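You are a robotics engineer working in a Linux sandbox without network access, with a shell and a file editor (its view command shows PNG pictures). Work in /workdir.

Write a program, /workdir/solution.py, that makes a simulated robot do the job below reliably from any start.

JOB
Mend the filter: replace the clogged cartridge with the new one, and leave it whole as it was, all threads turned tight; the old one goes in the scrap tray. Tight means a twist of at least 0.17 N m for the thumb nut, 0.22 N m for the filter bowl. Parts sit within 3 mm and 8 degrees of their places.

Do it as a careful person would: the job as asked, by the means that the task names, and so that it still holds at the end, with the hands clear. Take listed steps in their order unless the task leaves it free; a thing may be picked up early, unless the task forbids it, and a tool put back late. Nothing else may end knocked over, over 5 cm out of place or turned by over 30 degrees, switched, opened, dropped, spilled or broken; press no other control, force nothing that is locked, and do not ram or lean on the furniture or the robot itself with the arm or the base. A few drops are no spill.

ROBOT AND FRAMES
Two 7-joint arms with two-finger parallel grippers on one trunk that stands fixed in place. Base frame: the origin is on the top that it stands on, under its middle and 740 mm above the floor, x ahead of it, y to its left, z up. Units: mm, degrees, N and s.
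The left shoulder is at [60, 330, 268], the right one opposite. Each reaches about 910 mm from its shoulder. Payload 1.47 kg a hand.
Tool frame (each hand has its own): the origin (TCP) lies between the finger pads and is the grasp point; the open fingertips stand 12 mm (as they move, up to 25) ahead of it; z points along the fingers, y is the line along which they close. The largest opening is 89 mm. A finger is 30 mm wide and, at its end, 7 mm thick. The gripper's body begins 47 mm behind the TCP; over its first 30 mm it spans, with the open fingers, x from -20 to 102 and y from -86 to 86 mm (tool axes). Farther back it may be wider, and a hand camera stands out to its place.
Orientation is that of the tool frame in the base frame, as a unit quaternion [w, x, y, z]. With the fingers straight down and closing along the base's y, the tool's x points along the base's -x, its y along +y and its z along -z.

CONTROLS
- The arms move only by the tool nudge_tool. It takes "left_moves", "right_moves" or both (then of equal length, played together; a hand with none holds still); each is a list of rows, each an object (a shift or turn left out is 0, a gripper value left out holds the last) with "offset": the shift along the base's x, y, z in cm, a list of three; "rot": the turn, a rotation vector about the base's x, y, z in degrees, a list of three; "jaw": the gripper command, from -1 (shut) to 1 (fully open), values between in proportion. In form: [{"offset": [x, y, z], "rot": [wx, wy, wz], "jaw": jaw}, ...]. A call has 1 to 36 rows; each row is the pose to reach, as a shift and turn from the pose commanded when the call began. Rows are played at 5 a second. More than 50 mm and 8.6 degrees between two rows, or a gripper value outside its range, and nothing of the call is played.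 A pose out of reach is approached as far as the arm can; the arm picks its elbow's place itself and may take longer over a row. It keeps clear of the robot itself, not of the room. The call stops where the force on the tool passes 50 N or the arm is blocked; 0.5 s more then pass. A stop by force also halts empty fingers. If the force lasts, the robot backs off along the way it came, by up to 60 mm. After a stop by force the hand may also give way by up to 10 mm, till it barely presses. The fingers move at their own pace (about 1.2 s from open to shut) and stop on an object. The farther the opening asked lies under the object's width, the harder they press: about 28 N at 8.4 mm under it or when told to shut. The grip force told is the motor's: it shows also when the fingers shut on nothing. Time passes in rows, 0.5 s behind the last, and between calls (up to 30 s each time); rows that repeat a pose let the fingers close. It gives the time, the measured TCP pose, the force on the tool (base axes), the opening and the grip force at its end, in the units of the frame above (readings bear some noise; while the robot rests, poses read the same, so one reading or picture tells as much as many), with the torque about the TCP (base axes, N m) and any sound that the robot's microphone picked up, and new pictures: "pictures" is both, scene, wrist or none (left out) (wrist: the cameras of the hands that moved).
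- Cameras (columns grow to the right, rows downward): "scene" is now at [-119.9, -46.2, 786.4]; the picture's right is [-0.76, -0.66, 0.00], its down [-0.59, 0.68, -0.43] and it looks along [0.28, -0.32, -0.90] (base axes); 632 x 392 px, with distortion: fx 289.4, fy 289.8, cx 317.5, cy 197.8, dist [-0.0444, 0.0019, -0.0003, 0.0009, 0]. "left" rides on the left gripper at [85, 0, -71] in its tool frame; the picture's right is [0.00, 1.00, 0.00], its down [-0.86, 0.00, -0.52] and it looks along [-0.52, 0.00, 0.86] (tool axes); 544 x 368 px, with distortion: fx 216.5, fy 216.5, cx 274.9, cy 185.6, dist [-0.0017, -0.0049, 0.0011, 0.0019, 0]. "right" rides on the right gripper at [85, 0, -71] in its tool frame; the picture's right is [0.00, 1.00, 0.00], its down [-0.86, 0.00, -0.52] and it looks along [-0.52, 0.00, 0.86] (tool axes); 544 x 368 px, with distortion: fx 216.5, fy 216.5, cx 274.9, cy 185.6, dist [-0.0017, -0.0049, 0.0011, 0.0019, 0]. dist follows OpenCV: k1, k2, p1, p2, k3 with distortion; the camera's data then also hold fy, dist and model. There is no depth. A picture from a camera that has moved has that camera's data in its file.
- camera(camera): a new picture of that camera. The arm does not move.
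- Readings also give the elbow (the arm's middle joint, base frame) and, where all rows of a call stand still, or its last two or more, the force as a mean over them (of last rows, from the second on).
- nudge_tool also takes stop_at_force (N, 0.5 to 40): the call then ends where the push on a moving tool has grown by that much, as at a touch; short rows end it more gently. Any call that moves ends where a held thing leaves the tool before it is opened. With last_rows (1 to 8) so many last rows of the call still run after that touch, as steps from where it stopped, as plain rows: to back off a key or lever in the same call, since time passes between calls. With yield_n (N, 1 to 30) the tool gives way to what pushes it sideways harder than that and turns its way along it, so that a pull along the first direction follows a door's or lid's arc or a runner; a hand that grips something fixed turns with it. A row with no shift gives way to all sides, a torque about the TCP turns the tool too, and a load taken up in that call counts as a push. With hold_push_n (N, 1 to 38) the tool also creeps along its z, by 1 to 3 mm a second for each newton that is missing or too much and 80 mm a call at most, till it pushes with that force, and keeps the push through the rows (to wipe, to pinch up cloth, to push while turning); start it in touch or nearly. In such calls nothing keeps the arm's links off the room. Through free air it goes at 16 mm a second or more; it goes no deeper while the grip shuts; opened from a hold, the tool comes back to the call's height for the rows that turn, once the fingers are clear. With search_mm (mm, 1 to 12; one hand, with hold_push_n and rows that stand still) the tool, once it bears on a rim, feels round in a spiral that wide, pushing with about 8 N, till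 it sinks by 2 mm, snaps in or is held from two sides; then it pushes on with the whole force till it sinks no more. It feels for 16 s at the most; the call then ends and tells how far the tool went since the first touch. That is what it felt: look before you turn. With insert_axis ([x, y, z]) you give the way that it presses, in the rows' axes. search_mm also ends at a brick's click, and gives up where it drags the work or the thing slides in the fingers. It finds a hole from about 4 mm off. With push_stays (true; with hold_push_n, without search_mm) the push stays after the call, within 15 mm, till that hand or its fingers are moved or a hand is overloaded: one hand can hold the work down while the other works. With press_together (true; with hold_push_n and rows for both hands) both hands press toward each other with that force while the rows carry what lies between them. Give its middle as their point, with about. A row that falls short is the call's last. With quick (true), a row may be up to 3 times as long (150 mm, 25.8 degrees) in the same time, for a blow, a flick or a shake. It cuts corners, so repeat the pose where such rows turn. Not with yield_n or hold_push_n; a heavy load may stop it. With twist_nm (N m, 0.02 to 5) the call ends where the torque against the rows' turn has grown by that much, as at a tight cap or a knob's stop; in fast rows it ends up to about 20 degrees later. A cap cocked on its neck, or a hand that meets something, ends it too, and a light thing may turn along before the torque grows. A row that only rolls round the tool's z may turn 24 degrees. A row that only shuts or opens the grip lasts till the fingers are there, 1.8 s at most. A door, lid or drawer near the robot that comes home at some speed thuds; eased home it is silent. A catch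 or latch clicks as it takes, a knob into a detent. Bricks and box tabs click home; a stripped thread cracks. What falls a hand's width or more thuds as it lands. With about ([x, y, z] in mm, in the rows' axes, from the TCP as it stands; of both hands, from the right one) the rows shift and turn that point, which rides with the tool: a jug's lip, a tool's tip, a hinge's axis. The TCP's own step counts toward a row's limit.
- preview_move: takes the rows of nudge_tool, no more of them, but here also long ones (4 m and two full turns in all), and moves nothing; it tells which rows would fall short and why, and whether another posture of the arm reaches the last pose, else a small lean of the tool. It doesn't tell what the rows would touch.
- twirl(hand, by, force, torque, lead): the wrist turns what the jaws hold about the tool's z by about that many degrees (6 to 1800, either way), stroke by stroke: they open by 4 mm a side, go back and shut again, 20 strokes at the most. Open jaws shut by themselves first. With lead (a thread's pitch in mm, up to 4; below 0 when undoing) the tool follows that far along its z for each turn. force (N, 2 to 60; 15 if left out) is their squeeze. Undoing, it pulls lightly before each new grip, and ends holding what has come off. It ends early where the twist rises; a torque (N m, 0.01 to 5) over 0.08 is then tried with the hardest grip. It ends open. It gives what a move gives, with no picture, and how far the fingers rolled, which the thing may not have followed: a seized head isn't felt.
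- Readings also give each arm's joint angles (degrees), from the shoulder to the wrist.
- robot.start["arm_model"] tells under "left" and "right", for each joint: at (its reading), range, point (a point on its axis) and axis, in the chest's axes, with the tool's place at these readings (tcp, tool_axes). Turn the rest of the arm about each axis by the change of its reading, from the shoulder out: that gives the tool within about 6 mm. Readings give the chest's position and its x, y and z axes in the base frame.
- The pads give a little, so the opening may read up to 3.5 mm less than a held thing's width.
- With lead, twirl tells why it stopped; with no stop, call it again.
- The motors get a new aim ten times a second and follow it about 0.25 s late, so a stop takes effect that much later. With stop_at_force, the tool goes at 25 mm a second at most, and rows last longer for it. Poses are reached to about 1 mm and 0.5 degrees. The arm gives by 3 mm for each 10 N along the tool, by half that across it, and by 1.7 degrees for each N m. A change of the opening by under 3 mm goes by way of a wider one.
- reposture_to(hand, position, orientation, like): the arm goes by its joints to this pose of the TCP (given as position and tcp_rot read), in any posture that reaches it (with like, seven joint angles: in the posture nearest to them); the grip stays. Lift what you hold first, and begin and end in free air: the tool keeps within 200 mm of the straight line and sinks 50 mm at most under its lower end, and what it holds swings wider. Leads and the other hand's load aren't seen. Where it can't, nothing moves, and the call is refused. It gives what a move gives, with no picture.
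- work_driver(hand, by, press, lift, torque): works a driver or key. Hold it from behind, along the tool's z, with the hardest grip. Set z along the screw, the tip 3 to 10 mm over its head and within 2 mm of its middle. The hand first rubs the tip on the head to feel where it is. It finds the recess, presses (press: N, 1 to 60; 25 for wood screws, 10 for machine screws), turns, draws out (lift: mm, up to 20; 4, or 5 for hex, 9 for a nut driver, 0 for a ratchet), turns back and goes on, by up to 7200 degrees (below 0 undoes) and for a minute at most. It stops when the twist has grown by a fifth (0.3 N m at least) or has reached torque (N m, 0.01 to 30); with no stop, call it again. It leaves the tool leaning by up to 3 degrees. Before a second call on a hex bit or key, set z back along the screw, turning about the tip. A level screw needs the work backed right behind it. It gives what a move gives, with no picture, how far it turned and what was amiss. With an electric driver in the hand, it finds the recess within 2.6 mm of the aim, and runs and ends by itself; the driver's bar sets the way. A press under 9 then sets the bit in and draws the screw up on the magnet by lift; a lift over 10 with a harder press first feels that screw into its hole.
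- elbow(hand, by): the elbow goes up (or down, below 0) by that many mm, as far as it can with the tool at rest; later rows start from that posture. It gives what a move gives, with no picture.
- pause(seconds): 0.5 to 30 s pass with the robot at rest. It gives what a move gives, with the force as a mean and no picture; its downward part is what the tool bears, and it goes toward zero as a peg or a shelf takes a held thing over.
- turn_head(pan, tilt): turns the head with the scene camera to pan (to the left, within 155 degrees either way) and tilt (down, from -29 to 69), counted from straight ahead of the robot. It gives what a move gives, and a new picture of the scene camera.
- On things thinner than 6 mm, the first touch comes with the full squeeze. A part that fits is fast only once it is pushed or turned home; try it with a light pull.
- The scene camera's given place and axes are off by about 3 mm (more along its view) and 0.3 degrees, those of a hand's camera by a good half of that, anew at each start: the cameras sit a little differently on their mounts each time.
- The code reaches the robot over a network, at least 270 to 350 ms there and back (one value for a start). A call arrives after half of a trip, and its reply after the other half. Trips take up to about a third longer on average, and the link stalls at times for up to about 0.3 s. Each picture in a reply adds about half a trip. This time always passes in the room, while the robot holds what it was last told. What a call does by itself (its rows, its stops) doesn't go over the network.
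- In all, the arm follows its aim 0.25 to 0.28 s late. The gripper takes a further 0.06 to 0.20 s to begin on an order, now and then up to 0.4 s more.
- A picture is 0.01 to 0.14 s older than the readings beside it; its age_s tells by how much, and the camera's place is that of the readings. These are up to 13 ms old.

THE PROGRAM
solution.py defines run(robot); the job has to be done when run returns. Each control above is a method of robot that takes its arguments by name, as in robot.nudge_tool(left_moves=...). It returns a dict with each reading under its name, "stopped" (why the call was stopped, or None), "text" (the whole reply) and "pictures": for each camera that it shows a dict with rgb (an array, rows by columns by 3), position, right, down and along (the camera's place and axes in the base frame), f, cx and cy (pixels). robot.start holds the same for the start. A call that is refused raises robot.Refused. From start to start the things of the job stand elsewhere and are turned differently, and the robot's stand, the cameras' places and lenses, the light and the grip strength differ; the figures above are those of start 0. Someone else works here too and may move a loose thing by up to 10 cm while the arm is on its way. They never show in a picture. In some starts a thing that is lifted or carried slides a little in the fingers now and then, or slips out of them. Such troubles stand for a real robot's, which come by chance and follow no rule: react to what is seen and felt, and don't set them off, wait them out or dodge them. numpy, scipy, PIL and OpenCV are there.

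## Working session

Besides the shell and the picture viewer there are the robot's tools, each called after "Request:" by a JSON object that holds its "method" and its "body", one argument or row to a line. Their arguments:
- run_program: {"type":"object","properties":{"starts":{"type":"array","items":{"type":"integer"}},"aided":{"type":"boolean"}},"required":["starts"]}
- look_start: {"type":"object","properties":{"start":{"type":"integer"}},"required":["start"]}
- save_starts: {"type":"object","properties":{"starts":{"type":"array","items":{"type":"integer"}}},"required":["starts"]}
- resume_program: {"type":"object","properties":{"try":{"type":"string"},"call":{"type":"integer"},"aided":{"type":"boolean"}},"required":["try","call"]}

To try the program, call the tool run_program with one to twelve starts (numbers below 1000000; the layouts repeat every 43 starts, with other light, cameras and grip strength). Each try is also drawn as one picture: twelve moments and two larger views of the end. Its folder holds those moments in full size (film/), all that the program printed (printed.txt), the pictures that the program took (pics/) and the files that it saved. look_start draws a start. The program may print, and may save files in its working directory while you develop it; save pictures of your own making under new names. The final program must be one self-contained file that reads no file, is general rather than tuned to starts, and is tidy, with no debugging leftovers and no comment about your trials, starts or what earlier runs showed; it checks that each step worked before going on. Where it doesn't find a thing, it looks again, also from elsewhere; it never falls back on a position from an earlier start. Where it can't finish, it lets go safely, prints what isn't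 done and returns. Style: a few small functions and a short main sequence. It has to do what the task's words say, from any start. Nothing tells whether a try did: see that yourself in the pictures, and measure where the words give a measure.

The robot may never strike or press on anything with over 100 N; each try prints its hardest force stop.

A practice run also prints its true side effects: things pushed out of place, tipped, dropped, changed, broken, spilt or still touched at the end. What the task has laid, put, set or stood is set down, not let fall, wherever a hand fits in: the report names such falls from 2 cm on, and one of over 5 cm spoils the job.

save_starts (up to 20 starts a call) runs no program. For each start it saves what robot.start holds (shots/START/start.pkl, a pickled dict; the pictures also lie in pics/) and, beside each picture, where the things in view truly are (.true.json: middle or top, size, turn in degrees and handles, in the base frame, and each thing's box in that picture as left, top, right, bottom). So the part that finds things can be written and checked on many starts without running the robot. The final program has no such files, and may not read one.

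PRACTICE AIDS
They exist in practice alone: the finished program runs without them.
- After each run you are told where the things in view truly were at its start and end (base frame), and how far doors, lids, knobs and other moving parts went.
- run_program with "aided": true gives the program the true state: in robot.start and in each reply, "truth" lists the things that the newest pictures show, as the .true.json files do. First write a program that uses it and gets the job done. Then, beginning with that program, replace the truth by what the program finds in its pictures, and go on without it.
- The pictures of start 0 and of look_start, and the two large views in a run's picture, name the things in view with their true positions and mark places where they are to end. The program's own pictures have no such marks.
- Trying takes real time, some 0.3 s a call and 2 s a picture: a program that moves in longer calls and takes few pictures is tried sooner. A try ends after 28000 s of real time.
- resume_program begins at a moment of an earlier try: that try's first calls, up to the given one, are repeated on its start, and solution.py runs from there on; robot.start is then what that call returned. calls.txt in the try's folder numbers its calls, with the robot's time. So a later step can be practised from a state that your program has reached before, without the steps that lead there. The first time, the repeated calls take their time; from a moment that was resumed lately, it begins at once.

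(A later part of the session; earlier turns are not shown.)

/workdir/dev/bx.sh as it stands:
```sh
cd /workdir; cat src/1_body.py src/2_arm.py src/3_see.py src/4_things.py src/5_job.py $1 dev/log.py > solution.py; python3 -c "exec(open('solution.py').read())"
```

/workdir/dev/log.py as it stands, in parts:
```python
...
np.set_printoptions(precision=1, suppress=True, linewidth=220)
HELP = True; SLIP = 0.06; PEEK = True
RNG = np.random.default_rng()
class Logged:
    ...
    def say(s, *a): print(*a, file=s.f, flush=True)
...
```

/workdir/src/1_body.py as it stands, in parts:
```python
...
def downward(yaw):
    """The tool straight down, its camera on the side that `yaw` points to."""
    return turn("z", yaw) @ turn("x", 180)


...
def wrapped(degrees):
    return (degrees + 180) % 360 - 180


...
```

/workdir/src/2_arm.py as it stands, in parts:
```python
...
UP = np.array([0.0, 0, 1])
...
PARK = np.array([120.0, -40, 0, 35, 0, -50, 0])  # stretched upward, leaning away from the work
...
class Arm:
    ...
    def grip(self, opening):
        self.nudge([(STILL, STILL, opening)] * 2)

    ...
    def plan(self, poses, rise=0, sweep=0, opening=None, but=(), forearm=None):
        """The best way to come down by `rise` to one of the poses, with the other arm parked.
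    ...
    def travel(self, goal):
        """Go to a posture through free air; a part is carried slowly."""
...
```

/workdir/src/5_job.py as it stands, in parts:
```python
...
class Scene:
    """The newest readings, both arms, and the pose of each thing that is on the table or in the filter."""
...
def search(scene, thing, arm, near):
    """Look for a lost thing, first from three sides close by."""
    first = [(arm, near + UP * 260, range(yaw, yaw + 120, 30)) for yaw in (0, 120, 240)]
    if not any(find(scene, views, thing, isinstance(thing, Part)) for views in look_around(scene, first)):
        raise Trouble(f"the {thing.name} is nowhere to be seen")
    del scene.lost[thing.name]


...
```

```bash
cd /workdir; cat > dev/ctx.sh <<'E'
# ctx.sh run pattern nth before
n=$(grep -n "$2" runs/$1/log.txt | sed -n "${3:-1}p" | cut -d: -f1)
sed -n "$((n-${4:-5})),$((n+${5:-0}))p" runs/$1/log.txt | sed "s/hand out of reach, approached as far as the arm can//; s/ (right hand): the force on the tool changed by as much as w//; s/ (left hand): the force on the tool changed by as much as w//; s/'stop_at_force'/saf/; s/slide<move<//; s/  */ /g; s/row [0-9]* (row/row/" | cut -c1-${6:-215}
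E
echo 24; sh dev/ctx.sh 020_start24 TROUBLE 1 9; echo 14; sh dev/ctx.sh 020_start14 TROUBLE 1 9;  sh dev/ctx.sh 020_start14 TROUBLE 4 7
```

```text
24
 in hand filter bowl [ 0.2 -0.6 28.2] tilt 0
spot filter bowl [ 330. -160. 0.] 44 23 1
101 t212 l slide<travel<hover<set_aside [ 331.2 -159.5 259.4] yaw60 tilt0 F [ 0.5 0. -1. ] Tz 0.0 w 57.6 28.0 q [300.0, -60.0]
102 t213 l repose<travel<hover<set_aside [ 330. -159.9 260.2] yaw60 tilt0 F [-0.9 0.2 -0.6] Tz 0.01 w 57.6 27.9 q [68, 16, -9, 91, 3, 73, 119] qerr4 
103 t215 l slide<travel<hover<set_aside [ 329. -159.3 230.5] yaw60 tilt0 F [ 0. -0.2 -1.6] Tz -0.04 w 57.6 28.1 q [300.0, -60.0]
104 camera left view<set_aside<remove<insist filte(313,-177,169 y-144 t28) scrap(200,-550,4 y90 t0)
bare 38.2 43
105 t217 l stand<set_aside [ 330.6 -160.3 230.8] yaw60 tilt1 F [-0.1 -0.5 -1. ] Tz 0.0 w 57.6 27.9 q [300.0, -60.0]
106 t222 l stand<set_aside [ 329.9 -160.6 126.4] yaw60 tilt1 F [-0.1 0.2 0.4] Tz 0.02 w 57.6 28.2 q {saf: 5} STOP 23 (left hand): the force on the tool changed by as much as [330.0, -60.0]
TROUBLE the left hand stopped 15 mm short (stopped in row 23as asked; the commanded pose now lies on the row's line, as far along as the tool got)
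14
141 t225 r slide<held_fast<unscrew<take_off [150.1 219.7 148.4] yaw75 tilt0 F [0.1 0.3 0. ] Tz -0.01 w 56.9 27.4 q {saf: 8} STOP 4 (right hand): the force on the tool changed by as much as [170.0, -20.0]
142 t226 r roll<unscrew<take_off<remove [150.1 219.3 148.4] yaw68 tilt0 F [0.3 0.3 0.6] Tz 0.0 w 71.2 0.0 q [10.0, -20.0]
143 t227 r roll<to_axis<unscrew<take_off [149.5 219.1 148.1] yaw56 tilt0 F [ 0. 0.4 -0.7] Tz 0.01 w 71.2 0.1 q [55, 24, 30, 103, -14, 57, 34] {'right ': 'row 1: the arm would meet the other arm; short by 0.0 mm and 
144 t228 r roll<to_axis<unscrew<take_off [150.2 218.3 148.2] yaw66 tilt0 F [-0.5 -1.3 0.8] Tz 0.01 w 71.2 0.0 q [10.0, -30.0]
145 t229 r to_axis<unscrew [150. 221.1 148.7] yaw66 tilt0 F [0.1 0.3 0.9] Tz 0.06 w 71.2 0.2 q [0.0, -30.0]
146 t232 r grip<shut_on<unscrew<take_off [150.3 220.9 149. ] yaw66 tilt0 F [-0.1 0. 0.2] Tz -0.02 w 56.2 27.1 q [160.0, -30.0]
147 t233 r roll<unscrew<take_off<remove [150.2 220.9 149. ] yaw75 tilt0 F [0.1 2. 0.4] Tz -0.03 w 56.2 27.4 q [170.0, -20.0]
148 t234 r slide<held_fast<unscrew<take_off [150.2 220.9 149. ] yaw75 tilt0 F [ 0.1 0.9 -1.3] Tz 0.0 w 56.2 27.1 q {saf: 8} STOP 4 (right hand): the force on the tool changed by as much as [170.0, -20.0]
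149 t236 r roll<unscrew<take_off<remove [150.6 220.9 149. ] yaw66 tilt0 F [0.2 0.1 0.5] Tz 0.01 w 70.8 0.1 q [0.0, -30.0]
TROUBLE the filter bowl does not come off
426 reposture_to repose<repose<travel<hover REFUSED it found no way there; nothing moved
427 t674 r repose<repose<repose<travel [184.8 231.8 210.4] yaw45 tilt0 F [-0.6 0.1 0.5] Tz -0.04 w 39.2 0.0 q [66, 21, 14, 93, -5, 66, 36] qerr2 
428 reposture_to repose<repose<repose<travel REFUSED it found no way there; nothing moved
429 t676 r slide<repose<repose<repose [155.1 221.7 203. ] yaw41 tilt0 F [ 0.4 0.9 -0.4] Tz -0.03 w 39.2 0.0 q [68, 19, 14, 98, -5, 64, 43] {'right ': 'row 2: the arm would meet the other arm; short by 6.0 mm and 1.0
430 t677 r to_axis<take_off [155.4 221.8 202.9] yaw41 tilt0 F [0.2 0.6 0.6] Tz -0.01 w 39.2 0.0 q [68, 19, 14, 97, -5, 64, 43] {'right ': 'row 1: the arm would meet the other arm; short by 5.0 mm and 0.0 degrees)'} 
431 t678 r to_axis<take_off [155.4 221.8 203. ] yaw41 tilt0 F [0. 0.4 0.6] Tz -0.01 w 39.2 0.1 q [68, 19, 14, 97, -5, 64, 43] {'right ': 'row 1: the arm would meet the other arm; short by 6.0 mm and 0.0 degrees)'} [
432 t679 r to_axis<take_off [155.4 221.8 202.9] yaw41 tilt0 F [ 1. -0.3 -0.2] Tz 0.0 w 39.2 0.2 q [68, 19, 14, 97, -5, 64, 43] {'right ': 'row 1: the arm would meet the other arm; short by 6.0 mm and 0.0 degrees)'} 
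TROUBLE the right hand stopped 6 mm short (out of reach)
```

```bash
cd /workdir; for s in 12 27 4; do echo $s; sh dev/ctx.sh 020_start$s 'TROUBLE.*get on its' 1 8; done
```

```text
12
INJECT seal plate slide<travel<hover<set_aside [20.9, -179.7, 161.0]
TROUBLE the seal plate is not in the left hand
321 t615 l grip<let_go<retreat<insist [ 20.9 -179.7 161. ] yaw160 tilt0 F [0.2 0. 0.2] Tz 0.01 w 52.5 0.1 q [110.0, -90.0]
322 t618 l slide<retreat<insist [ 20.6 -179.7 201.3] yaw160 tilt0 F [ 0.1 -0.1 0.3] Tz -0.01 w 52.5 0.1 q {saf: 12} [110.0, -100.0]
323 t620 l grip<look_around<<genexpr><search [ 20.5 -179.7 201.1] yaw160 tilt0 F [-0.1 0. 0.1] Tz 0.01 w 88.8 0.1 q [110.0, -20.0]
324 t622 l repose<travel<hover<look_around [ -6.7 -159. 185.8] yaw-175 tilt5 F [1.4 0.3 0.6] Tz 0.06 w 88.8 0.1 q [63, 13, 39, 111, -11, 64, -69] qerr3 
325 t624 l repose<travel<hover<look_around [ 96.5 -96. 275.5] yaw-128 tilt11 F [-0.6 0.5 1.1] Tz 0.02 w 88.8 0.1 q [56, -2, 32, 110, -4, 82, -40] qerr8 
326 t627 l repose<travel<hover<look_around [ 51.5 -122.2 300.9] yaw-38 tilt6 F [0.7 0. 0.8] Tz -0.05 w 88.8 0.0 q [55, -1, 35, 105, 3, 82, 51] qerr32 
TROUBLE the left arm did not get on its way (too near itself)
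27
109 t230 l grip<let_go<stand<set_aside [ 140.6 -139.6 96.8] yaw-80 tilt0 F [-0.1 0. 0.2] Tz 0.0 w 73.1 0.0 q [170.0, -210.0]
110 t233 l stand<set_aside [ 138.7 -139.4 230.5] yaw-80 tilt1 F [ 0.5 -0.3 -0.4] Tz 0.02 w 73.1 0.1 q [170.0, -170.0]
111 camera left view<look_at<stand<set_aside 
seen filter bowl 0.45 [ 141.9 -140. 59. ] err [1.9 0. ] tilt 0 
112 t235 l grip<take_off<remove<insist [ 138.7 -139.3 230.1] yaw-80 tilt0 F [0.1 0.2 0.1] Tz 0.0 w 39.0 0.1 q [170.0, -170.0]
over thumb nut left [21.4, 22.3, 27.4, 34.7]
113 t240 l repose<travel<hover<over_filter [ 140.2 -142.8 280.2] yaw-80 tilt1 F [-0.1 0. 0.3] Tz 0.0 w 39.0 0.1 q [101, 0, -21, 108, 1, 71, 0] qerr21 
114 t242 l repose<travel<hover<over_filter [ 139.1 -139.5 329.5] yaw-80 tilt1 F [-0.2 -0.1 0.5] Tz 0.0 w 39.0 0.0 q [100, -1, -20, 102, 0, 79, 0] qerr43 
TROUBLE the left arm did not get on its way (too near itself)
4
 in hand filter bowl [1.3 0.1 0.1] tilt 0
spot filter bowl [ 140. -140. 0.] 41 23 1
101 t207 l slide<travel<hover<set_aside [ 48. -164.6 270.6] yaw-103 tilt1 F [-0.2 -1. -1.6] Tz 0.03 w 56.0 27.8 q [160.0, -180.0]
102 t208 l repose<travel<hover<set_aside [ 48.2 -164.5 270.3] yaw-103 tilt1 F [ 0.7 0.4 -0.6] Tz -0.01 w 56.0 27.4 q [108, 3, -16, 107, 0, 69, -12] qerr18 
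103 t210 l slide<travel<hover<set_aside [ 95.2 -154.6 268.7] yaw-102 tilt1 F [ 0.2 -0.3 -1.5] Tz -0.01 w 56.0 27.4 q [160.0, -190.0]
104 t212 l repose<travel<hover<set_aside [ 95.5 -154.4 268.4] yaw-102 tilt1 F [-0.7 0. -1.1] Tz 0.05 w 56.0 27.3 q [128, 2, -42, 109, 0, 69, -16] qerr12 
105 t214 l slide<travel<hover<set_aside [ 139.3 -139.8 260.7] yaw-100 tilt0 F [ 0. 1. -0.5] Tz 0.0 w 56.0 27.3 q [150.0, -190.0]
106 t215 l repose<travel<hover<set_aside [ 140.1 -140.2 260.1] yaw-100 tilt0 F [ 2. -0.1 -0.1] Tz 0.01 w 56.0 27.6 q [124, 0, -44, 112, 0, 68, -20] qerr30 
TROUBLE the left arm did not get on its way (too near itself)
```

```bash
cd /workdir; sh dev/ctx.sh 020_start24 'in hand' 1 7 0 200; grep -h 'in hand' runs/020_start24/log.txt | head -5; sh dev/ctx.sh 020_start24 'TROUBLE' 1 0 14 170; for s in 12 14 27 2 4 5 7 10 11 13 18; do grep 'in hand' runs/020_start$s/log.txt | python3 -c "
import sys,re
for l in sys.stdin:
    v=[float(x) for x in re.search(r'\[(.*)\]',l).group(1).split()]
    if max(map(abs,v))>3 or 2<int(l.split()[-1])<178: print($s,l.rstrip())
"; done
```

```text
94 t193 l roll<unscrew<take_off<remove [ 199.7 -220.2 154. ] yaw-97 tilt0 F [-0.4 0. -0.3] Tz 0.01 w 70.7 0.2 q [190.0, -200.0]
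95 t194 l to_axis<unscrew [ 200.1 -220.1 154.4] yaw-96 tilt0 F [-0.6 -0.6 0.5] Tz -0.01 w 70.7 0.1 q [190.0, -200.0]
96 t196 l grip<shut_on<unscrew<take_off [ 200. -220. 154.5] yaw-96 tilt0 F [-0.2 0.1 0.3] Tz 0.01 w 56.8 27.3 q [190.0, -200.0]
97 t198 l roll<unscrew<take_off<remove [ 199.5 -220. 156.1] yaw55 tilt0 F [ 0.7 -0.9 -0.4] Tz 0.0 w 56.8 27.0 q [340.0, -50.0]
98 t201 l slide<held_fast<unscrew<take_off [ 200.1 -220.4 165.4] yaw55 tilt0 F [-0.7 0.1 -0.5] Tz -0.01 w 56.8 27.8 q {saf: 8} [180.0, -50.0]
99 t206 l take_off<remove [ 199.4 -220.3 270.6] yaw55 tilt0 F [ 0.1 0.4 -0.7] Tz -0.02 w 56.8 26.7 q {saf: 15} [310.0, -50.0]
100 camera left peek<take_off<remove<insist filte(199,-220,206 y-145 t0) leafl(-170,4,133 y89 t0)
 in hand filter bowl [ 0.2 -0.6 28.2] tilt 0
   in hand filter bowl [ 0.2 -0.6 28.2] tilt 0
   in hand thumb nut [-0.1 -0.5  0. ] tilt 1
   in hand thumb nut [ 0.5 -0.2 -0.6] tilt 0
   in hand seal plate [ 0.2  0.2 -0.3] tilt 0
   in hand seal plate [-0.5 -0.3 -1. ] tilt 0
TROUBLE the left hand stopped 15 mm short (stopped in row 23as asked; the commanded pose now lies on the row's line, as far along as the tool got)
107 t229 l slide<retreat<insist [ 330.7 -160.4 270.5] yaw60 tilt1 F [-0.9 0.1 -1.7] Tz 0.02 w 57.6 28.1 q {saf: 12} [300.0, -60.0]
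spot filter bowl [ 70. -160. 0.] 41 23 1
108 t235 l slide<travel<hover<set_aside [ 198.7 -177.2 302.9] yaw50 tilt3 F [-0.3 -0.7 -0.8] Tz 0.04 w 57.6 28.0 q [300.0, -50.0]
109 t236 l repose<travel<hover<set_aside [ 198.8 -177.4 302.7] yaw50 tilt3 F [ 0.4 0.5 -1.2] Tz -0.01 w 57.6 28.6 q [59, 10, 16, 94, 0, 77, 125] qerr0 
110 t240 l slide<travel<hover<set_aside [ 69.6 -160. 329.9] yaw40 tilt0 F [-0.4 -0.3 -0.5] Tz 0.0 w 57.6 27.4 q [300.0, -40.0]
111 t242 l repose<travel<hover<set_aside [ 69.9 -160.1 330. ] yaw40 tilt0 F [-0.5 -0.1 -1. ] Tz -0.01 w 57.6 28.0 q [66, 2, 24, 98, -1, 80, 129] qerr17 
112 t244 l slide<travel<hover<set_aside [ 69.8 -160.1 230.7] yaw40 tilt0 F [-0.8 -0.5 -0.9] Tz 0.01 w 57.6 27.9 q [300.0, -40.0]
113 camera left view<set_aside<retreat<insist filte(49,-171,169 y-164 t28)
bare 43.0 43
114 t247 l stand<set_aside [ 70.1 -160.3 230.6] yaw40 tilt0 F [ 0.3 0.1 -1.1] Tz -0.01 w 57.6 27.6 q [300.0, -40.0]
115 t252 l stand<set_aside [ 70.6 -159.5 127.9] yaw40 tilt0 F [-0.7 0.1 0.1] Tz 0.01 w 57.1 27.8 q {saf: 5} STOP 23 (left hand): the force on the tool changed by as much 
TROUBLE the left hand stopped 16 mm short (stopped in row 23as asked; the commanded pose now lies on the row's line, as far along as the tool got)
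116 t259 l slide<retreat<insist [ 70.7 -158.7 270.8] yaw40 tilt0 F [ 0. 0.3 -0.7] Tz -0.03 w 57.1 28.2 q {saf: 12} [300.0, -40.0]
spot filter bowl [ 320. -110. 0.] 43 23 1
14    in hand filter bowl [ 0.1 -0.3 -6.8] tilt 0
14    in hand filter bowl [-0.1 -0.2 -7.4] tilt 0
2    in hand clogged cartridge [-0.1  0.1 -4. ] tilt 0
2    in hand clogged cartridge [ 1.1 -0.2 -4.2] tilt 0
2    in hand seal plate [ 1.3 -0.   8.4] tilt 0
2    in hand seal plate [ 1.3 -0.6  8.4] tilt 0
7    in hand clogged cartridge [0.5 0.1 7.5] tilt 1
10    in hand clogged cartridge [-2.8  0.  -2. ] tilt 90
13    in hand filter bowl [  1.4  -0.  -10. ] tilt 0
13    in hand filter bowl [ 1.8  0.3 -9.6] tilt 0
13    in hand filter bowl [-1.2  0.3  6.6] tilt 0
13    in hand filter bowl [-1.3  0.1  7. ] tilt 0
13    in hand filter bowl [-1.3 -0.2  6.2] tilt 0
13    in hand filter bowl [-1.2 -0.3  6.3] tilt 0
13    in hand filter bowl [-1.4 -0.3  5.9] tilt 0
13    in hand filter bowl [-1.4 -0.3  5.9] tilt 0
13    in hand filter bowl [-1.4 -0.3  5.6] tilt 0
13    in hand filter bowl [-1.4 -0.3  5.6] tilt 0
13    in hand filter bowl [-1.7 -0.   5.1] tilt 0
13    in hand filter bowl [ 0.1  0.1 -8.9] tilt 0
13    in hand filter bowl [ 0.4 -0.2 -8.8] tilt 0
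13    in hand filter bowl [-0.1  0.1 -8.9] tilt 1
13    in hand filter bowl [ 0.3  0.1 -9. ] tilt 0
18    in hand new cartridge [ 3.1  0.2 -1.4] tilt 0
```

```bash
cd /workdir; sed -i 's/SLIP = 0.06;/SLIP = 0.0;/' dev/log.py; cat > dev/x1.py <<'E'


def run(robot):
    import re, pickle
    sc = Scene(robot); a = sc.arms['right']; raw = robot._r
    base = np.array([60., 330, 0]); u = np.array([90., -110, 0]); u /= np.linalg.norm(u)
    out = []
    a.other.park()
    for park in (PARK, np.array([60., -40, 0, 35, 0, -50, 0]), np.array([0., -40, 0, 35, 0, -50, 0]), np.array([-60., 40, 0, 35, 0, -50, 0])):
        a.other.travel(park)
        for opening in (39, 71):
            a.grip(opening)
            a.travel(a.plan([(base + u * 260 + UP * 330, downward(0))]).q)
            for z in (146, 170, 205, 250, 290):
                for yaw in (-90, -60, -30, 0, 30, 60) if park is PARK else (-60, 0):
                    ds = np.r_[260, 220, np.arange(190, 100, -3)]
                    rows = [dict(offset=list((base + u * d + UP * z - a.position) / 10), rot=[0, 0, float(wrapped(yaw - a.yaw))]) for d in ds]
                    r = raw.preview_move(right_moves=rows)
                    if not out: LOG.say({k: v for k, v in r.items()})
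                    out.append((a.other.joints, opening, z, yaw, ds, r['text']))
            pickle.dump(out, open('prev.pkl', 'wb'))
E
sh dev/bx.sh dev/x1.py
```

```text
(no output)
```

Request:
{"method": "run_program", "body": {
  "starts": [14],
  "aided": true
}}

```text
start 14: the program ran to its end; ended at 93 s after 151 calls; force stops 0; side effects: none; picture: runs/021_start14/film.png
truly, at the start (base frame, mm): new cartridge middle [127.0, -7.0, 35.0], turned 57.0 degrees; seal plate middle [150.0, 220.0, 137.0], turned -90.0 degrees; thumb nut middle [150.0, 220.0, 149.0], turned -90.0 degrees; filter bowl middle [150.0, 220.0, 109.0], turned -90.0 degrees; clogged cartridge middle [150.0, 220.0, 97.0], turned -90.0 degrees; leaflet middle [416.0, -133.0, 133.0], turned -96.0 degrees; scrap tray middle [150.0, 550.0, 20.0], turned -90.0 degrees
truly, at the end (base frame, mm): new cartridge middle [127.0, -7.0, 35.0], turned 57.0 degrees; seal plate middle [150.0, 220.0, 137.0], turned -90.0 degrees; thumb nut middle [150.0, 220.0, 149.0], turned -90.0 degrees; filter bowl middle [150.0, 220.0, 109.0], turned -90.0 degrees; clogged cartridge middle [150.0, 220.0, 97.0], turned -90.0 degrees; scrap tray top [150.0, 550.0, 4.0], turned -90.0 degrees; leaflet middle [416.0, -133.0, 133.0], turned -96.0 degrees
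```

```bash
cd /workdir; ls; ls src dev runs; wc -l src/*; cat src/1_body.py src/2_arm.py
```

```text
dev
ov.py
ov0.png
ov1.png
ov2.png
ov3.png
ov4.png
pics
runs
shots
solution.py
src
start0
v.png
dev:
arm.py
build.sh
bx.sh
ctx.sh
e1.py
e2.py
e3.py
e4.py
e5.py
e6.py
e7.py
e8.py
e9.py
fake.py
ft.py
ft2.py
kin.py
log.py
per.py
pk.py
rig0.py
sheet.py
slips.py
t1.py
t2.py
t3.py
util.py
x1.py
x2.py

runs:
002_start1
004_start0
005_start0
006_start0
007_start0
008_start0
009_start0
010_start0
010_start1
010_start12
010_start14
010_start15
010_start16
010_start17
010_start20
010_start24
010_start3
010_start5
010_start8
011_start1
011_start15
011_start17
011_start3
011_start5
011_start8
012_start0
013_start0
014_start0
015_start0
016_start1
016_start12
016_start14
016_start15
016_start19
016_start20
016_start24
016_start27
016_start3
016_start5
016_start7
016_start8
017_start1
018_start1
019_start10
019_start12
019_start14
019_start2
019_start27
019_start4
019_start6
019_start9
020_start10
020_start11
020_start12
020_start13
020_start14
020_start18
020_start2
020_start24
020_start27
020_start4
020_start5
020_start7
021_start14

src:
1_body.py
2_arm.py
3_see.py
4_things.py
5_job.py
  139 src/1_body.py
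  225 src/2_arm.py
  104 src/3_see.py
   57 src/4_things.py
  544 src/5_job.py
 1069 total
import itertools
from collections import namedtuple
from dataclasses import dataclass

import cv2
import numpy as np
from scipy.spatial.transform import Rotation

# ---------------------------------------------------------------- the robot's body
# The right arm is described; the left one is its mirror image. Units: mm and degrees.
MIRROR = {"left": np.array([1.0, -1, 1]), "right": np.ones(3)}
OTHER = {"left": "right", "right": "left"}
SHOULDER = np.array([60.0, -330, 268])
LINKS = [((0, 0, 0), 0), ((0, 0, 0), -90), ((0, -293, 0), 90), ((52.5, 0, 0), 90),
         ((77.5, -342.5, 0), 90), ((0, 0, 0), 90), ((76, 97, 0), -90)]  # offset, twist
TOOL = 150.0
JOINT_MIN = np.array([-170, -111, -170, 5, -170, -90, -170])
JOINT_MAX = np.array([170, 113, 170, 176, 170, 173, 170])
# Capsules (end, end, radius) in the frame of each link.
SHAPES = [
    [((0, 0, -260), (0, 0, 0), 49), ((0, 0, 0), (0, 65, 0), 52)],
    [((0, 0, 65), (0, -115, 65), 50), ((0, -125, 0), (0, -220, 0), 47)],
    [((0, 0, -80), (52, 0, 0), 47), ((52, 0, 0), (52, -65, 0), 48)],
    [((0, 0, 65), (70, -100, 50), 46), ((77, -110, 0), (77, -210, 0), 46)],
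    [((0, 0, -140), (0, 65, -70), 35), ((0, 65, -70), (0, 60, 0), 39)],
    [((0, 0, 0), (76, 0, 0), 47), ((76, 0, 0), (76, 90, 0), 44)],
    [((0, 0, 10), (0, 0, 45), 44), ((0, -25, 68), (0, 25, 68), 38), ((60, 0, 58), (86, 0, 76), 22),
     ((-45, 0, 55), (-50, 0, 65), 27)]]
MAST = [((0, 0, 0), (0, 0, 30), 50), ((45, 0, 80), (-75, 0, 85), 32),
        ((0, 0, 90), (-140, 0, 620), 24), ((-140, 0, 620), (-140, 0, 740), 24),
        ((-135, -40, 790), (-135, 40, 790), 55)]


def balls_of(capsules):
    """Rows (x, y, z, radius) of balls that fill the capsules."""
    return np.array([[*c, r] for a, b, r in capsules
                     for c in np.linspace(a, b, 2 + int(np.linalg.norm(np.subtract(a, b)) / r / 1.2))])


LINK_BALLS = [balls_of(shape) for shape in SHAPES]
LINK_END = np.cumsum([len(b) for b in LINK_BALLS])
MAST_BALLS = balls_of(MAST)


def turn(axis, degrees):
    """Rotation matrices about the x, y or z axis."""
    vector = np.multiply.outer(np.radians(degrees), np.eye(3)["xyz".index(axis)])
    return Rotation.from_rotvec(vector).as_matrix()


def downward(yaw):
    """The tool straight down, its camera on the side that `yaw` points to."""
    return turn("z", yaw) @ turn("x", 180)


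def yaw_of(R):
    return np.degrees(np.arctan2(R[1, 0], R[0, 0]))


def wrapped(degrees):
    return (degrees + 180) % 360 - 180


def mirrored(hand, p, R):
    m = MIRROR[hand]
    return p * m, R * m[:, None] * m


def link_frames(Q):
    Q = np.atleast_2d(Q) * [1, 1, 1, -1, 1, 1, 1] + [0, 0, 0, 180, 0, 0, 0]
    p, R = np.tile(SHOULDER, (len(Q), 1)), np.tile(np.eye(3), (len(Q), 1, 1))
    for (offset, twist), q in zip(LINKS, Q.T):
        p, R = p + R @ offset, R @ turn("x", twist) @ turn("z", q)
        yield p, R


def tool_poses(hand, Q):
    *_, (p, R) = link_frames(Q)
    return mirrored(hand, p + TOOL * R[:, :, 2], R)


def tip_length(opening):
    """How far the fingertips stand ahead of the TCP."""
    return np.sqrt(55 ** 2 - (opening / 2 - 9) ** 2) - 30


def finger_balls(opening):
    """The fingers as balls in the tool frame."""
    y, z = opening / 2, tip_length(opening)
    return np.array([[x, side * (y + out), z - back, r] for side in (-1, 1)
                     for x, out, back, r in ((-8, 4, 8, 9), (8, 4, 8, 9), (0, 8, 30, 16), (0, 20, 58, 22))])


def arm_balls(hand, Q, on_tool):
    """The arm and the balls that ride on its tool: an array of postures by balls by (x, y, z, radius)."""
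    parts = LINK_BALLS[:6] + [np.vstack([LINK_BALLS[6], on_tool + [0, 0, TOOL, 0]])]
    centres = np.concatenate([p[:, None] + b[:, :3] @ R.transpose(0, 2, 1)
                              for (p, R), b in zip(link_frames(Q), parts)], axis=1)
    radii = np.broadcast_to(np.vstack(parts)[:, 3:], centres.shape[:2] + (1,))
    return np.concatenate([centres * MIRROR[hand], radii], axis=2)


def postures(hand, p, R, rolls):
    """Joint angles that reach the pose: an array of 4 branches by angles of the last joint by 7, NaN where none does."""
    p, R = mirrored(hand, np.asarray(p, float), R)
    R6 = R @ turn("z", -rolls) @ turn("x", 90)
    wrist = p - TOOL * R[:, 2] - R6 @ LINKS[6][0] - SHOULDER
    span = np.linalg.norm(wrist, axis=1)
    upper, fore = np.hypot(293, 52.5), np.hypot(342.5, 77.5)
    with np.errstate(invalid="ignore", divide="ignore"):
        bend = np.arccos((span ** 2 - upper ** 2 - fore ** 2) / (2 * upper * fore))
        bend += np.arctan2(52.5, 293) + np.arctan2(77.5, 342.5)
        lean = np.arctan2(52.5 - 77.5 * np.cos(bend) + 342.5 * np.sin(bend),
                          293 + 77.5 * np.sin(bend) + 342.5 * np.cos(bend))
        u = wrist / span[:, None]
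        along = np.sum(u * R6[:, :, 2], axis=1)
        e1 = (R6[:, :, 2] - along[:, None] * u) / np.sqrt(1 - along ** 2)[:, None]
        swivel = np.arccos(-along / np.sqrt(1 - along ** 2) / np.tan(bend - lean))
    fits = np.isfinite(swivel)
    bend, lean, swivel = (np.degrees(np.nan_to_num(a)) for a in (bend, lean, swivel))
    found = []
    for side in (1, -1):
        R3 = np.stack([e1, np.cross(u, e1), u], axis=2) @ turn("z", side * swivel) @ turn("y", -lean)
        V = (R3 @ turn("x", 90) @ turn("z", 180 - bend) @ turn("x", 90)).transpose(0, 2, 1) @ R6
        for s in (1, -1):
            q = np.degrees([np.arctan2(s * R3[:, 1, 2], s * R3[:, 0, 2]), s * np.arccos(R3[:, 2, 2].clip(-1, 1)),
                            np.arctan2(s * R3[:, 2, 1], -s * R3[:, 2, 0]), np.radians(bend),
                            np.arctan2(V[:, 0, 2], -V[:, 1, 2]), np.arctan2(V[:, 2, 0], V[:, 2, 1]),
                            np.radians(rolls)]).T
            q[~fits | (q < JOINT_MIN).any(axis=1) | (q > JOINT_MAX).any(axis=1)] = np.nan
            found.append(q)
    return np.array(found)


def gaps(balls, others):
    """For each posture, the least gap between its balls and the other balls."""
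    a, b = balls[..., :3], others[..., :3]
    square = (a * a).sum(-1)[..., :, None] + (b * b).sum(-1)[..., None, :] - 2 * a @ np.swapaxes(b, -1, -2)
    return (np.sqrt(square.clip(0)) - balls[..., 3:] - others[..., None, :, 3]).min(axis=(-1, -2))


# ---------------------------------------------------------------- moving
UP = np.array([0.0, 0, 1])
STILL = np.zeros(3)
OPEN = 89.0
PARK = np.array([120.0, -40, 0, 35, 0, -50, 0])  # stretched upward, leaning away from the work
WORK_X = (-200, 600)  # the arms stay between these, clear of a wall behind or ahead
EASY_SPAN = 480  # how far from its shoulder a hand moves most freely
OWN_MARGIN = 22  # the robot refuses to come nearer than about this to itself
STRIDE = np.array([40, 30, 60, 40, 60, 60, 120])  # the longest step of each joint in one call
NO_BALLS = np.zeros((0, 4))

# A way for an arm to come down from posture q to the pose (p, R), and to roll there by `sweep` either way.
Plan = namedtuple("Plan", "worth clear arm q p R sweep")


class Trouble(Exception):
    """A step did not work."""


def best_of(plans):
    return max(plans, key=lambda plan: plan.worth)


def moved(balls, p, R):
    return np.c_[balls[:, :3] @ R.T + p, balls[:, 3]]


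class Arm:
    """One arm. `scene` holds the newest readings and the obstacles, and is shared by both arms."""

    def __init__(self, robot, name, scene):
        self.robot, self.name, self.scene = robot, name, scene
        self.held, self.load = None, NO_BALLS  # the part in the hand, and its balls in the tool frame
        self.tilt = 0  # the angle from that part's axis to the tool's
        self.random = np.random.default_rng(0)

    def call(self, control, **arguments):
        try:
            reply = getattr(self.robot, control)(**arguments)
        except self.robot.Refused as refusal:
            raise Trouble(f"{control} was refused: {refusal}") from refusal
        self.scene.readings.update(reply)
        return reply

    def read(self, what):
        return np.array(self.scene.readings[f"{self.name}_{what}"], float)

    position = property(lambda self: self.read("position"))
    joints = property(lambda self: self.read("joint angles"))
    opening = property(lambda self: float(self.read("gripper_width")))
    rotation = property(lambda self: Rotation.from_quat(np.roll(self.read("tcp_rot"), -1)).as_matrix())
    yaw = property(lambda self: yaw_of(self.rotation))
    other = property(lambda self: self.scene.arms[OTHER[self.name]])

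    def span(self, places):
        return np.linalg.norm((places - SHOULDER * MIRROR[self.name])[..., :2], axis=-1)

    def balls(self, q=None):
        on_tool = np.vstack([finger_balls(self.opening), self.load])
        return arm_balls(self.name, self.joints if q is None else q, on_tool)[0]

    def nudge(self, steps, **options):
        """Play steps of (shift, rotation vector, opening or None); tell why they were stopped, if so."""
        rows = [{"offset": [float(v) / 10 for v in shift], "rot": [float(v) for v in rot],
                 **({} if opening is None else {"jaw": float(np.clip(2 * opening / OPEN - 1, -1, 1))})}
                for shift, rot, opening in steps]
        return self.call("nudge_tool", **{self.name + "_moves": rows}, **options)["stopped"]

    def grip(self, opening):
        self.nudge([(STILL, STILL, opening)] * 2)

    def roll(self, by, lead=0, rate=20, opening=None, **options):
        """Set the opening if one is given, then turn about the vertical while rising by `lead`."""
        first = [] if opening is None else [(STILL, STILL, opening)]
        shares = np.linspace(0, 1, 2 + int(abs(by) / rate))[1:]
        return self.nudge(first + [(UP * lead * f, UP * by * f, None) for f in shares], **options)

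    def slide(self, p, R=None, step=20, **options):
        """Go straight to the pose; tell why the move was stopped, if so."""
        shift = p - self.position
        rot = STILL if R is None else Rotation.from_matrix(R @ self.rotation.T).as_rotvec(degrees=True)
        n = min(34, 1 + int(max(np.linalg.norm(shift) / step, np.linalg.norm(rot) / 8)))
        return self.nudge([(shift * f, rot * f, None) for f in np.minimum(np.arange(1, n + 2) / n, 1)], **options)

    def move(self, p, R=None, **options):
        """Go straight to the pose and make sure of getting there."""
        for _ in range(3):
            stopped = self.slide(p, R, **options)
            miss = np.linalg.norm(p - self.position)
            if stopped or miss < 1.8:
                break
        askew = 0 if R is None else np.degrees(Rotation.from_matrix(R @ self.rotation.T).magnitude())
        if stopped or miss > 3 or askew > 3:
            raise Trouble(f"the {self.name} hand stopped {miss:.0f} mm short ({stopped or 'out of reach'})")

    def clearance(self, Q, other, opening=None, but=(), floor=0):
        """For each posture, the least gap to the robot itself, the things (but those named) and the room."""
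        fingers = finger_balls(self.opening if opening is None else opening)
        balls = arm_balls(self.name, Q, np.vstack([fingers, self.load]))
        hand = balls[:, :LINK_END[6] + len(fingers)]
        rest = np.vstack([MAST_BALLS, other])
        own = np.minimum(gaps(balls[:, LINK_END[3]:], balls[:, :LINK_END[1]]), gaps(hand[:, 5:], rest))
        moving = balls[:, LINK_END[0]:]
        x, z, r = moving[..., 0], moving[..., 2], moving[..., 3]
        index = np.arange(LINK_END[0], balls.shape[1])
        low = z - r - floor * (index >= LINK_END[3]) + 40 * (index >= LINK_END[6])
        room = np.min([low, x - r - WORK_X[0] + 20, WORK_X[1] - x - r + 20], axis=(0, 2))
        things = np.vstack([[0, 0, -999, 0], *(b for name, b in self.scene.obstacles.items() if name not in but)])
        return np.min([own - OWN_MARGIN, room, gaps(moving, things), gaps(balls[:, LINK_END[6]:], rest)], axis=0)

    def plan(self, poses, rise=0, sweep=0, opening=None, but=(), forearm=None):
        """The best way to come down by `rise` to one of the poses, with the other arm parked.

        The forearm is not turned over from the given angle, nor while a part is held, if that can be helped."""
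        if forearm is None:
            forearm = self.joints[4] if self.held else 0
        best, other = Plan(-np.inf, -np.inf, self, None, None, None, sweep), self.other.balls(PARK)
        rolls = np.arange(sweep - 160.0, 161 - sweep, 10)
        for p, R in poses:
            Q = np.array([postures(self.name, p + UP * h, R, rolls).reshape(-1, 7)
                          for h in np.linspace(rise, 0, 1 + int(rise / 40))])
            Q = Q[:, abs(Q - Q[0]).max(axis=(0, 2)) < 60]
            if not Q.size:
                continue
            rolled = [Q[-1] + np.eye(7)[6] * a for a in np.linspace(-sweep, sweep, 2 + sweep // 15) if sweep]
            clear = self.clearance(np.vstack([*Q, *rolled]), other, opening, but).reshape(-1, Q.shape[1]).min(axis=0)
            to_limit = np.minimum(Q - JOINT_MIN, JOINT_MAX - Q).min(axis=(0, 2))
            turned = abs(Q[-1][:, 4] - forearm)
            worth = (np.minimum(clear, 25) + 2 * np.minimum(clear, 5) + 0.1 * np.minimum(clear, 60)
                     + 0.7 * np.minimum(to_limit, 15) - 0.05 * (abs(Q[-1][:, 2]) + turned) - 0.3 * (turned - 70).clip(0)
                     - 0.015 * abs(Q[0] - self.joints).sum(axis=1) - 20 * np.hypot(*R[:2, 2]))
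            i = np.argmax(worth)
            if worth[i] > best.worth:
                best = Plan(worth[i], clear[i], self, Q[0, i], p, R, sweep)
        return best

    def raised(self, q, height):
        """The posture like q with the tool at least that high."""
        (p,), (R,) = tool_poses(self.name, q)
        Q = np.vstack([postures(self.name, [p[0], p[1], max(p[2], height)], R, q[6:])[:, 0], q + 999])
        nearest = Q[np.nanargmin(abs(Q - q).sum(axis=1))]
        return nearest if abs(nearest - q).max() < 90 else q

    def route(self, goal, margin):
        """Postures that lead to the goal in straight, clear lines."""
        start, floor, other = self.joints, self.scene.floor, self.other.balls()
        at_ends = self.clearance([start, goal], other, floor=floor)

        def free(a, b):
            Q = np.linspace(a, b, 2 + int(abs(a - b).max() / 2.5))
            near_ends = [gap - 3 + 0.3 * abs(Q - end).max(axis=1) for gap, end in zip(at_ends, (start, goal))]
            return (self.clearance(Q, other, floor=floor) > np.minimum(margin, np.minimum(*near_ends))).all()

        def shortened(path):
            last = next(i for i in range(len(path) - 1, 0, -1) if i == 1 or free(path[0], path[i]))
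            return [path[last]] + (shortened(path[last:]) if last < len(path) - 1 else [])

        for height in (0, 260, 330, 420):
            path = [start, self.raised(start, height), self.raised(goal, height), goal]
            if all(map(free, path, path[1:])):
                return shortened(path)
        trees = [[[start]], [[goal]]]
        for i in range(1200):
            grown, met = trees[i % 2], trees[1 - i % 2]
            aim = start + (goal - start) * self.random.random() + self.random.normal(0, 15 + i / 12, 7)
            branch = min(grown, key=lambda b: np.linalg.norm(b[-1] - aim))
            q = branch[-1] + (aim - branch[-1]) * min(1, 30 / abs(aim - branch[-1]).max())
            q = np.clip(q, JOINT_MIN, JOINT_MAX)
            if free(branch[-1], q):
                grown.append(branch + [q])
                nearest = min(met, key=lambda b: np.linalg.norm(b[-1] - q))
                if free(q, nearest[-1]):
                    path = branch + [q] + nearest[::-1]
                    return shortened(path[::-1] if i % 2 else path)
        return None

    def repose(self, q, halvings=2):
        """Go to a near posture. A step that the robot refuses is made in halves, and at last in a straight line."""
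        (p,), (R,) = tool_poses(self.name, q)
        try:
            stopped = self.call("reposture_to", hand=self.name, position=p.tolist(), like=q.tolist(),
                                orientation=np.roll(Rotation.from_matrix(R).as_quat(), 1).tolist())["stopped"]
        except Trouble:
            if halvings:
                self.repose((self.joints + q) / 2, halvings - 1)
                return self.repose(q, halvings - 1)
            stopped = self.slide(p, R)
        self.check_hold()
        if stopped or abs(q - self.joints).max() > 30:
            raise Trouble(f"the {self.name} arm did not get on its way ({stopped or 'too near itself'})")

    def travel(self, goal):
        """Go to a posture through free air; a part is carried slowly."""
        path = next(filter(None, (self.route(goal, margin) for margin in (35, 20, 10))), None)
        if not path:
            raise Trouble(f"the {self.name} arm finds no clear way")
        stride = STRIDE / 2 if self.held else STRIDE
        for q in path:
            for stage in np.linspace(self.joints, q, 2 + int((abs(q - self.joints) / stride).max()))[1:]:
                if self.held and abs(stage[5]) > 25:
                    (p,), (R,) = tool_poses(self.name, stage)
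                    self.slide(p, R, step=10)
                    self.check_hold()
                if abs(stage - self.joints).max() > 4:
                    self.repose(stage)

    def park(self):
        if abs(self.joints - PARK).max() > 15:
            self.travel(PARK)

    def hover(self, plan):
        """Go to where the plan begins."""
        if plan.clear < -8:
            raise Trouble(f"the {self.name} hand has no room for the next step")
        self.other.park()
        self.travel(plan.q)

    def grips(self, part):
        return abs(self.opening - part.width) < 4

    def check_hold(self):
        if self.held and not self.grips(self.held):
            raise Trouble(f"the {self.held.name} is not in the {self.name} hand")
```

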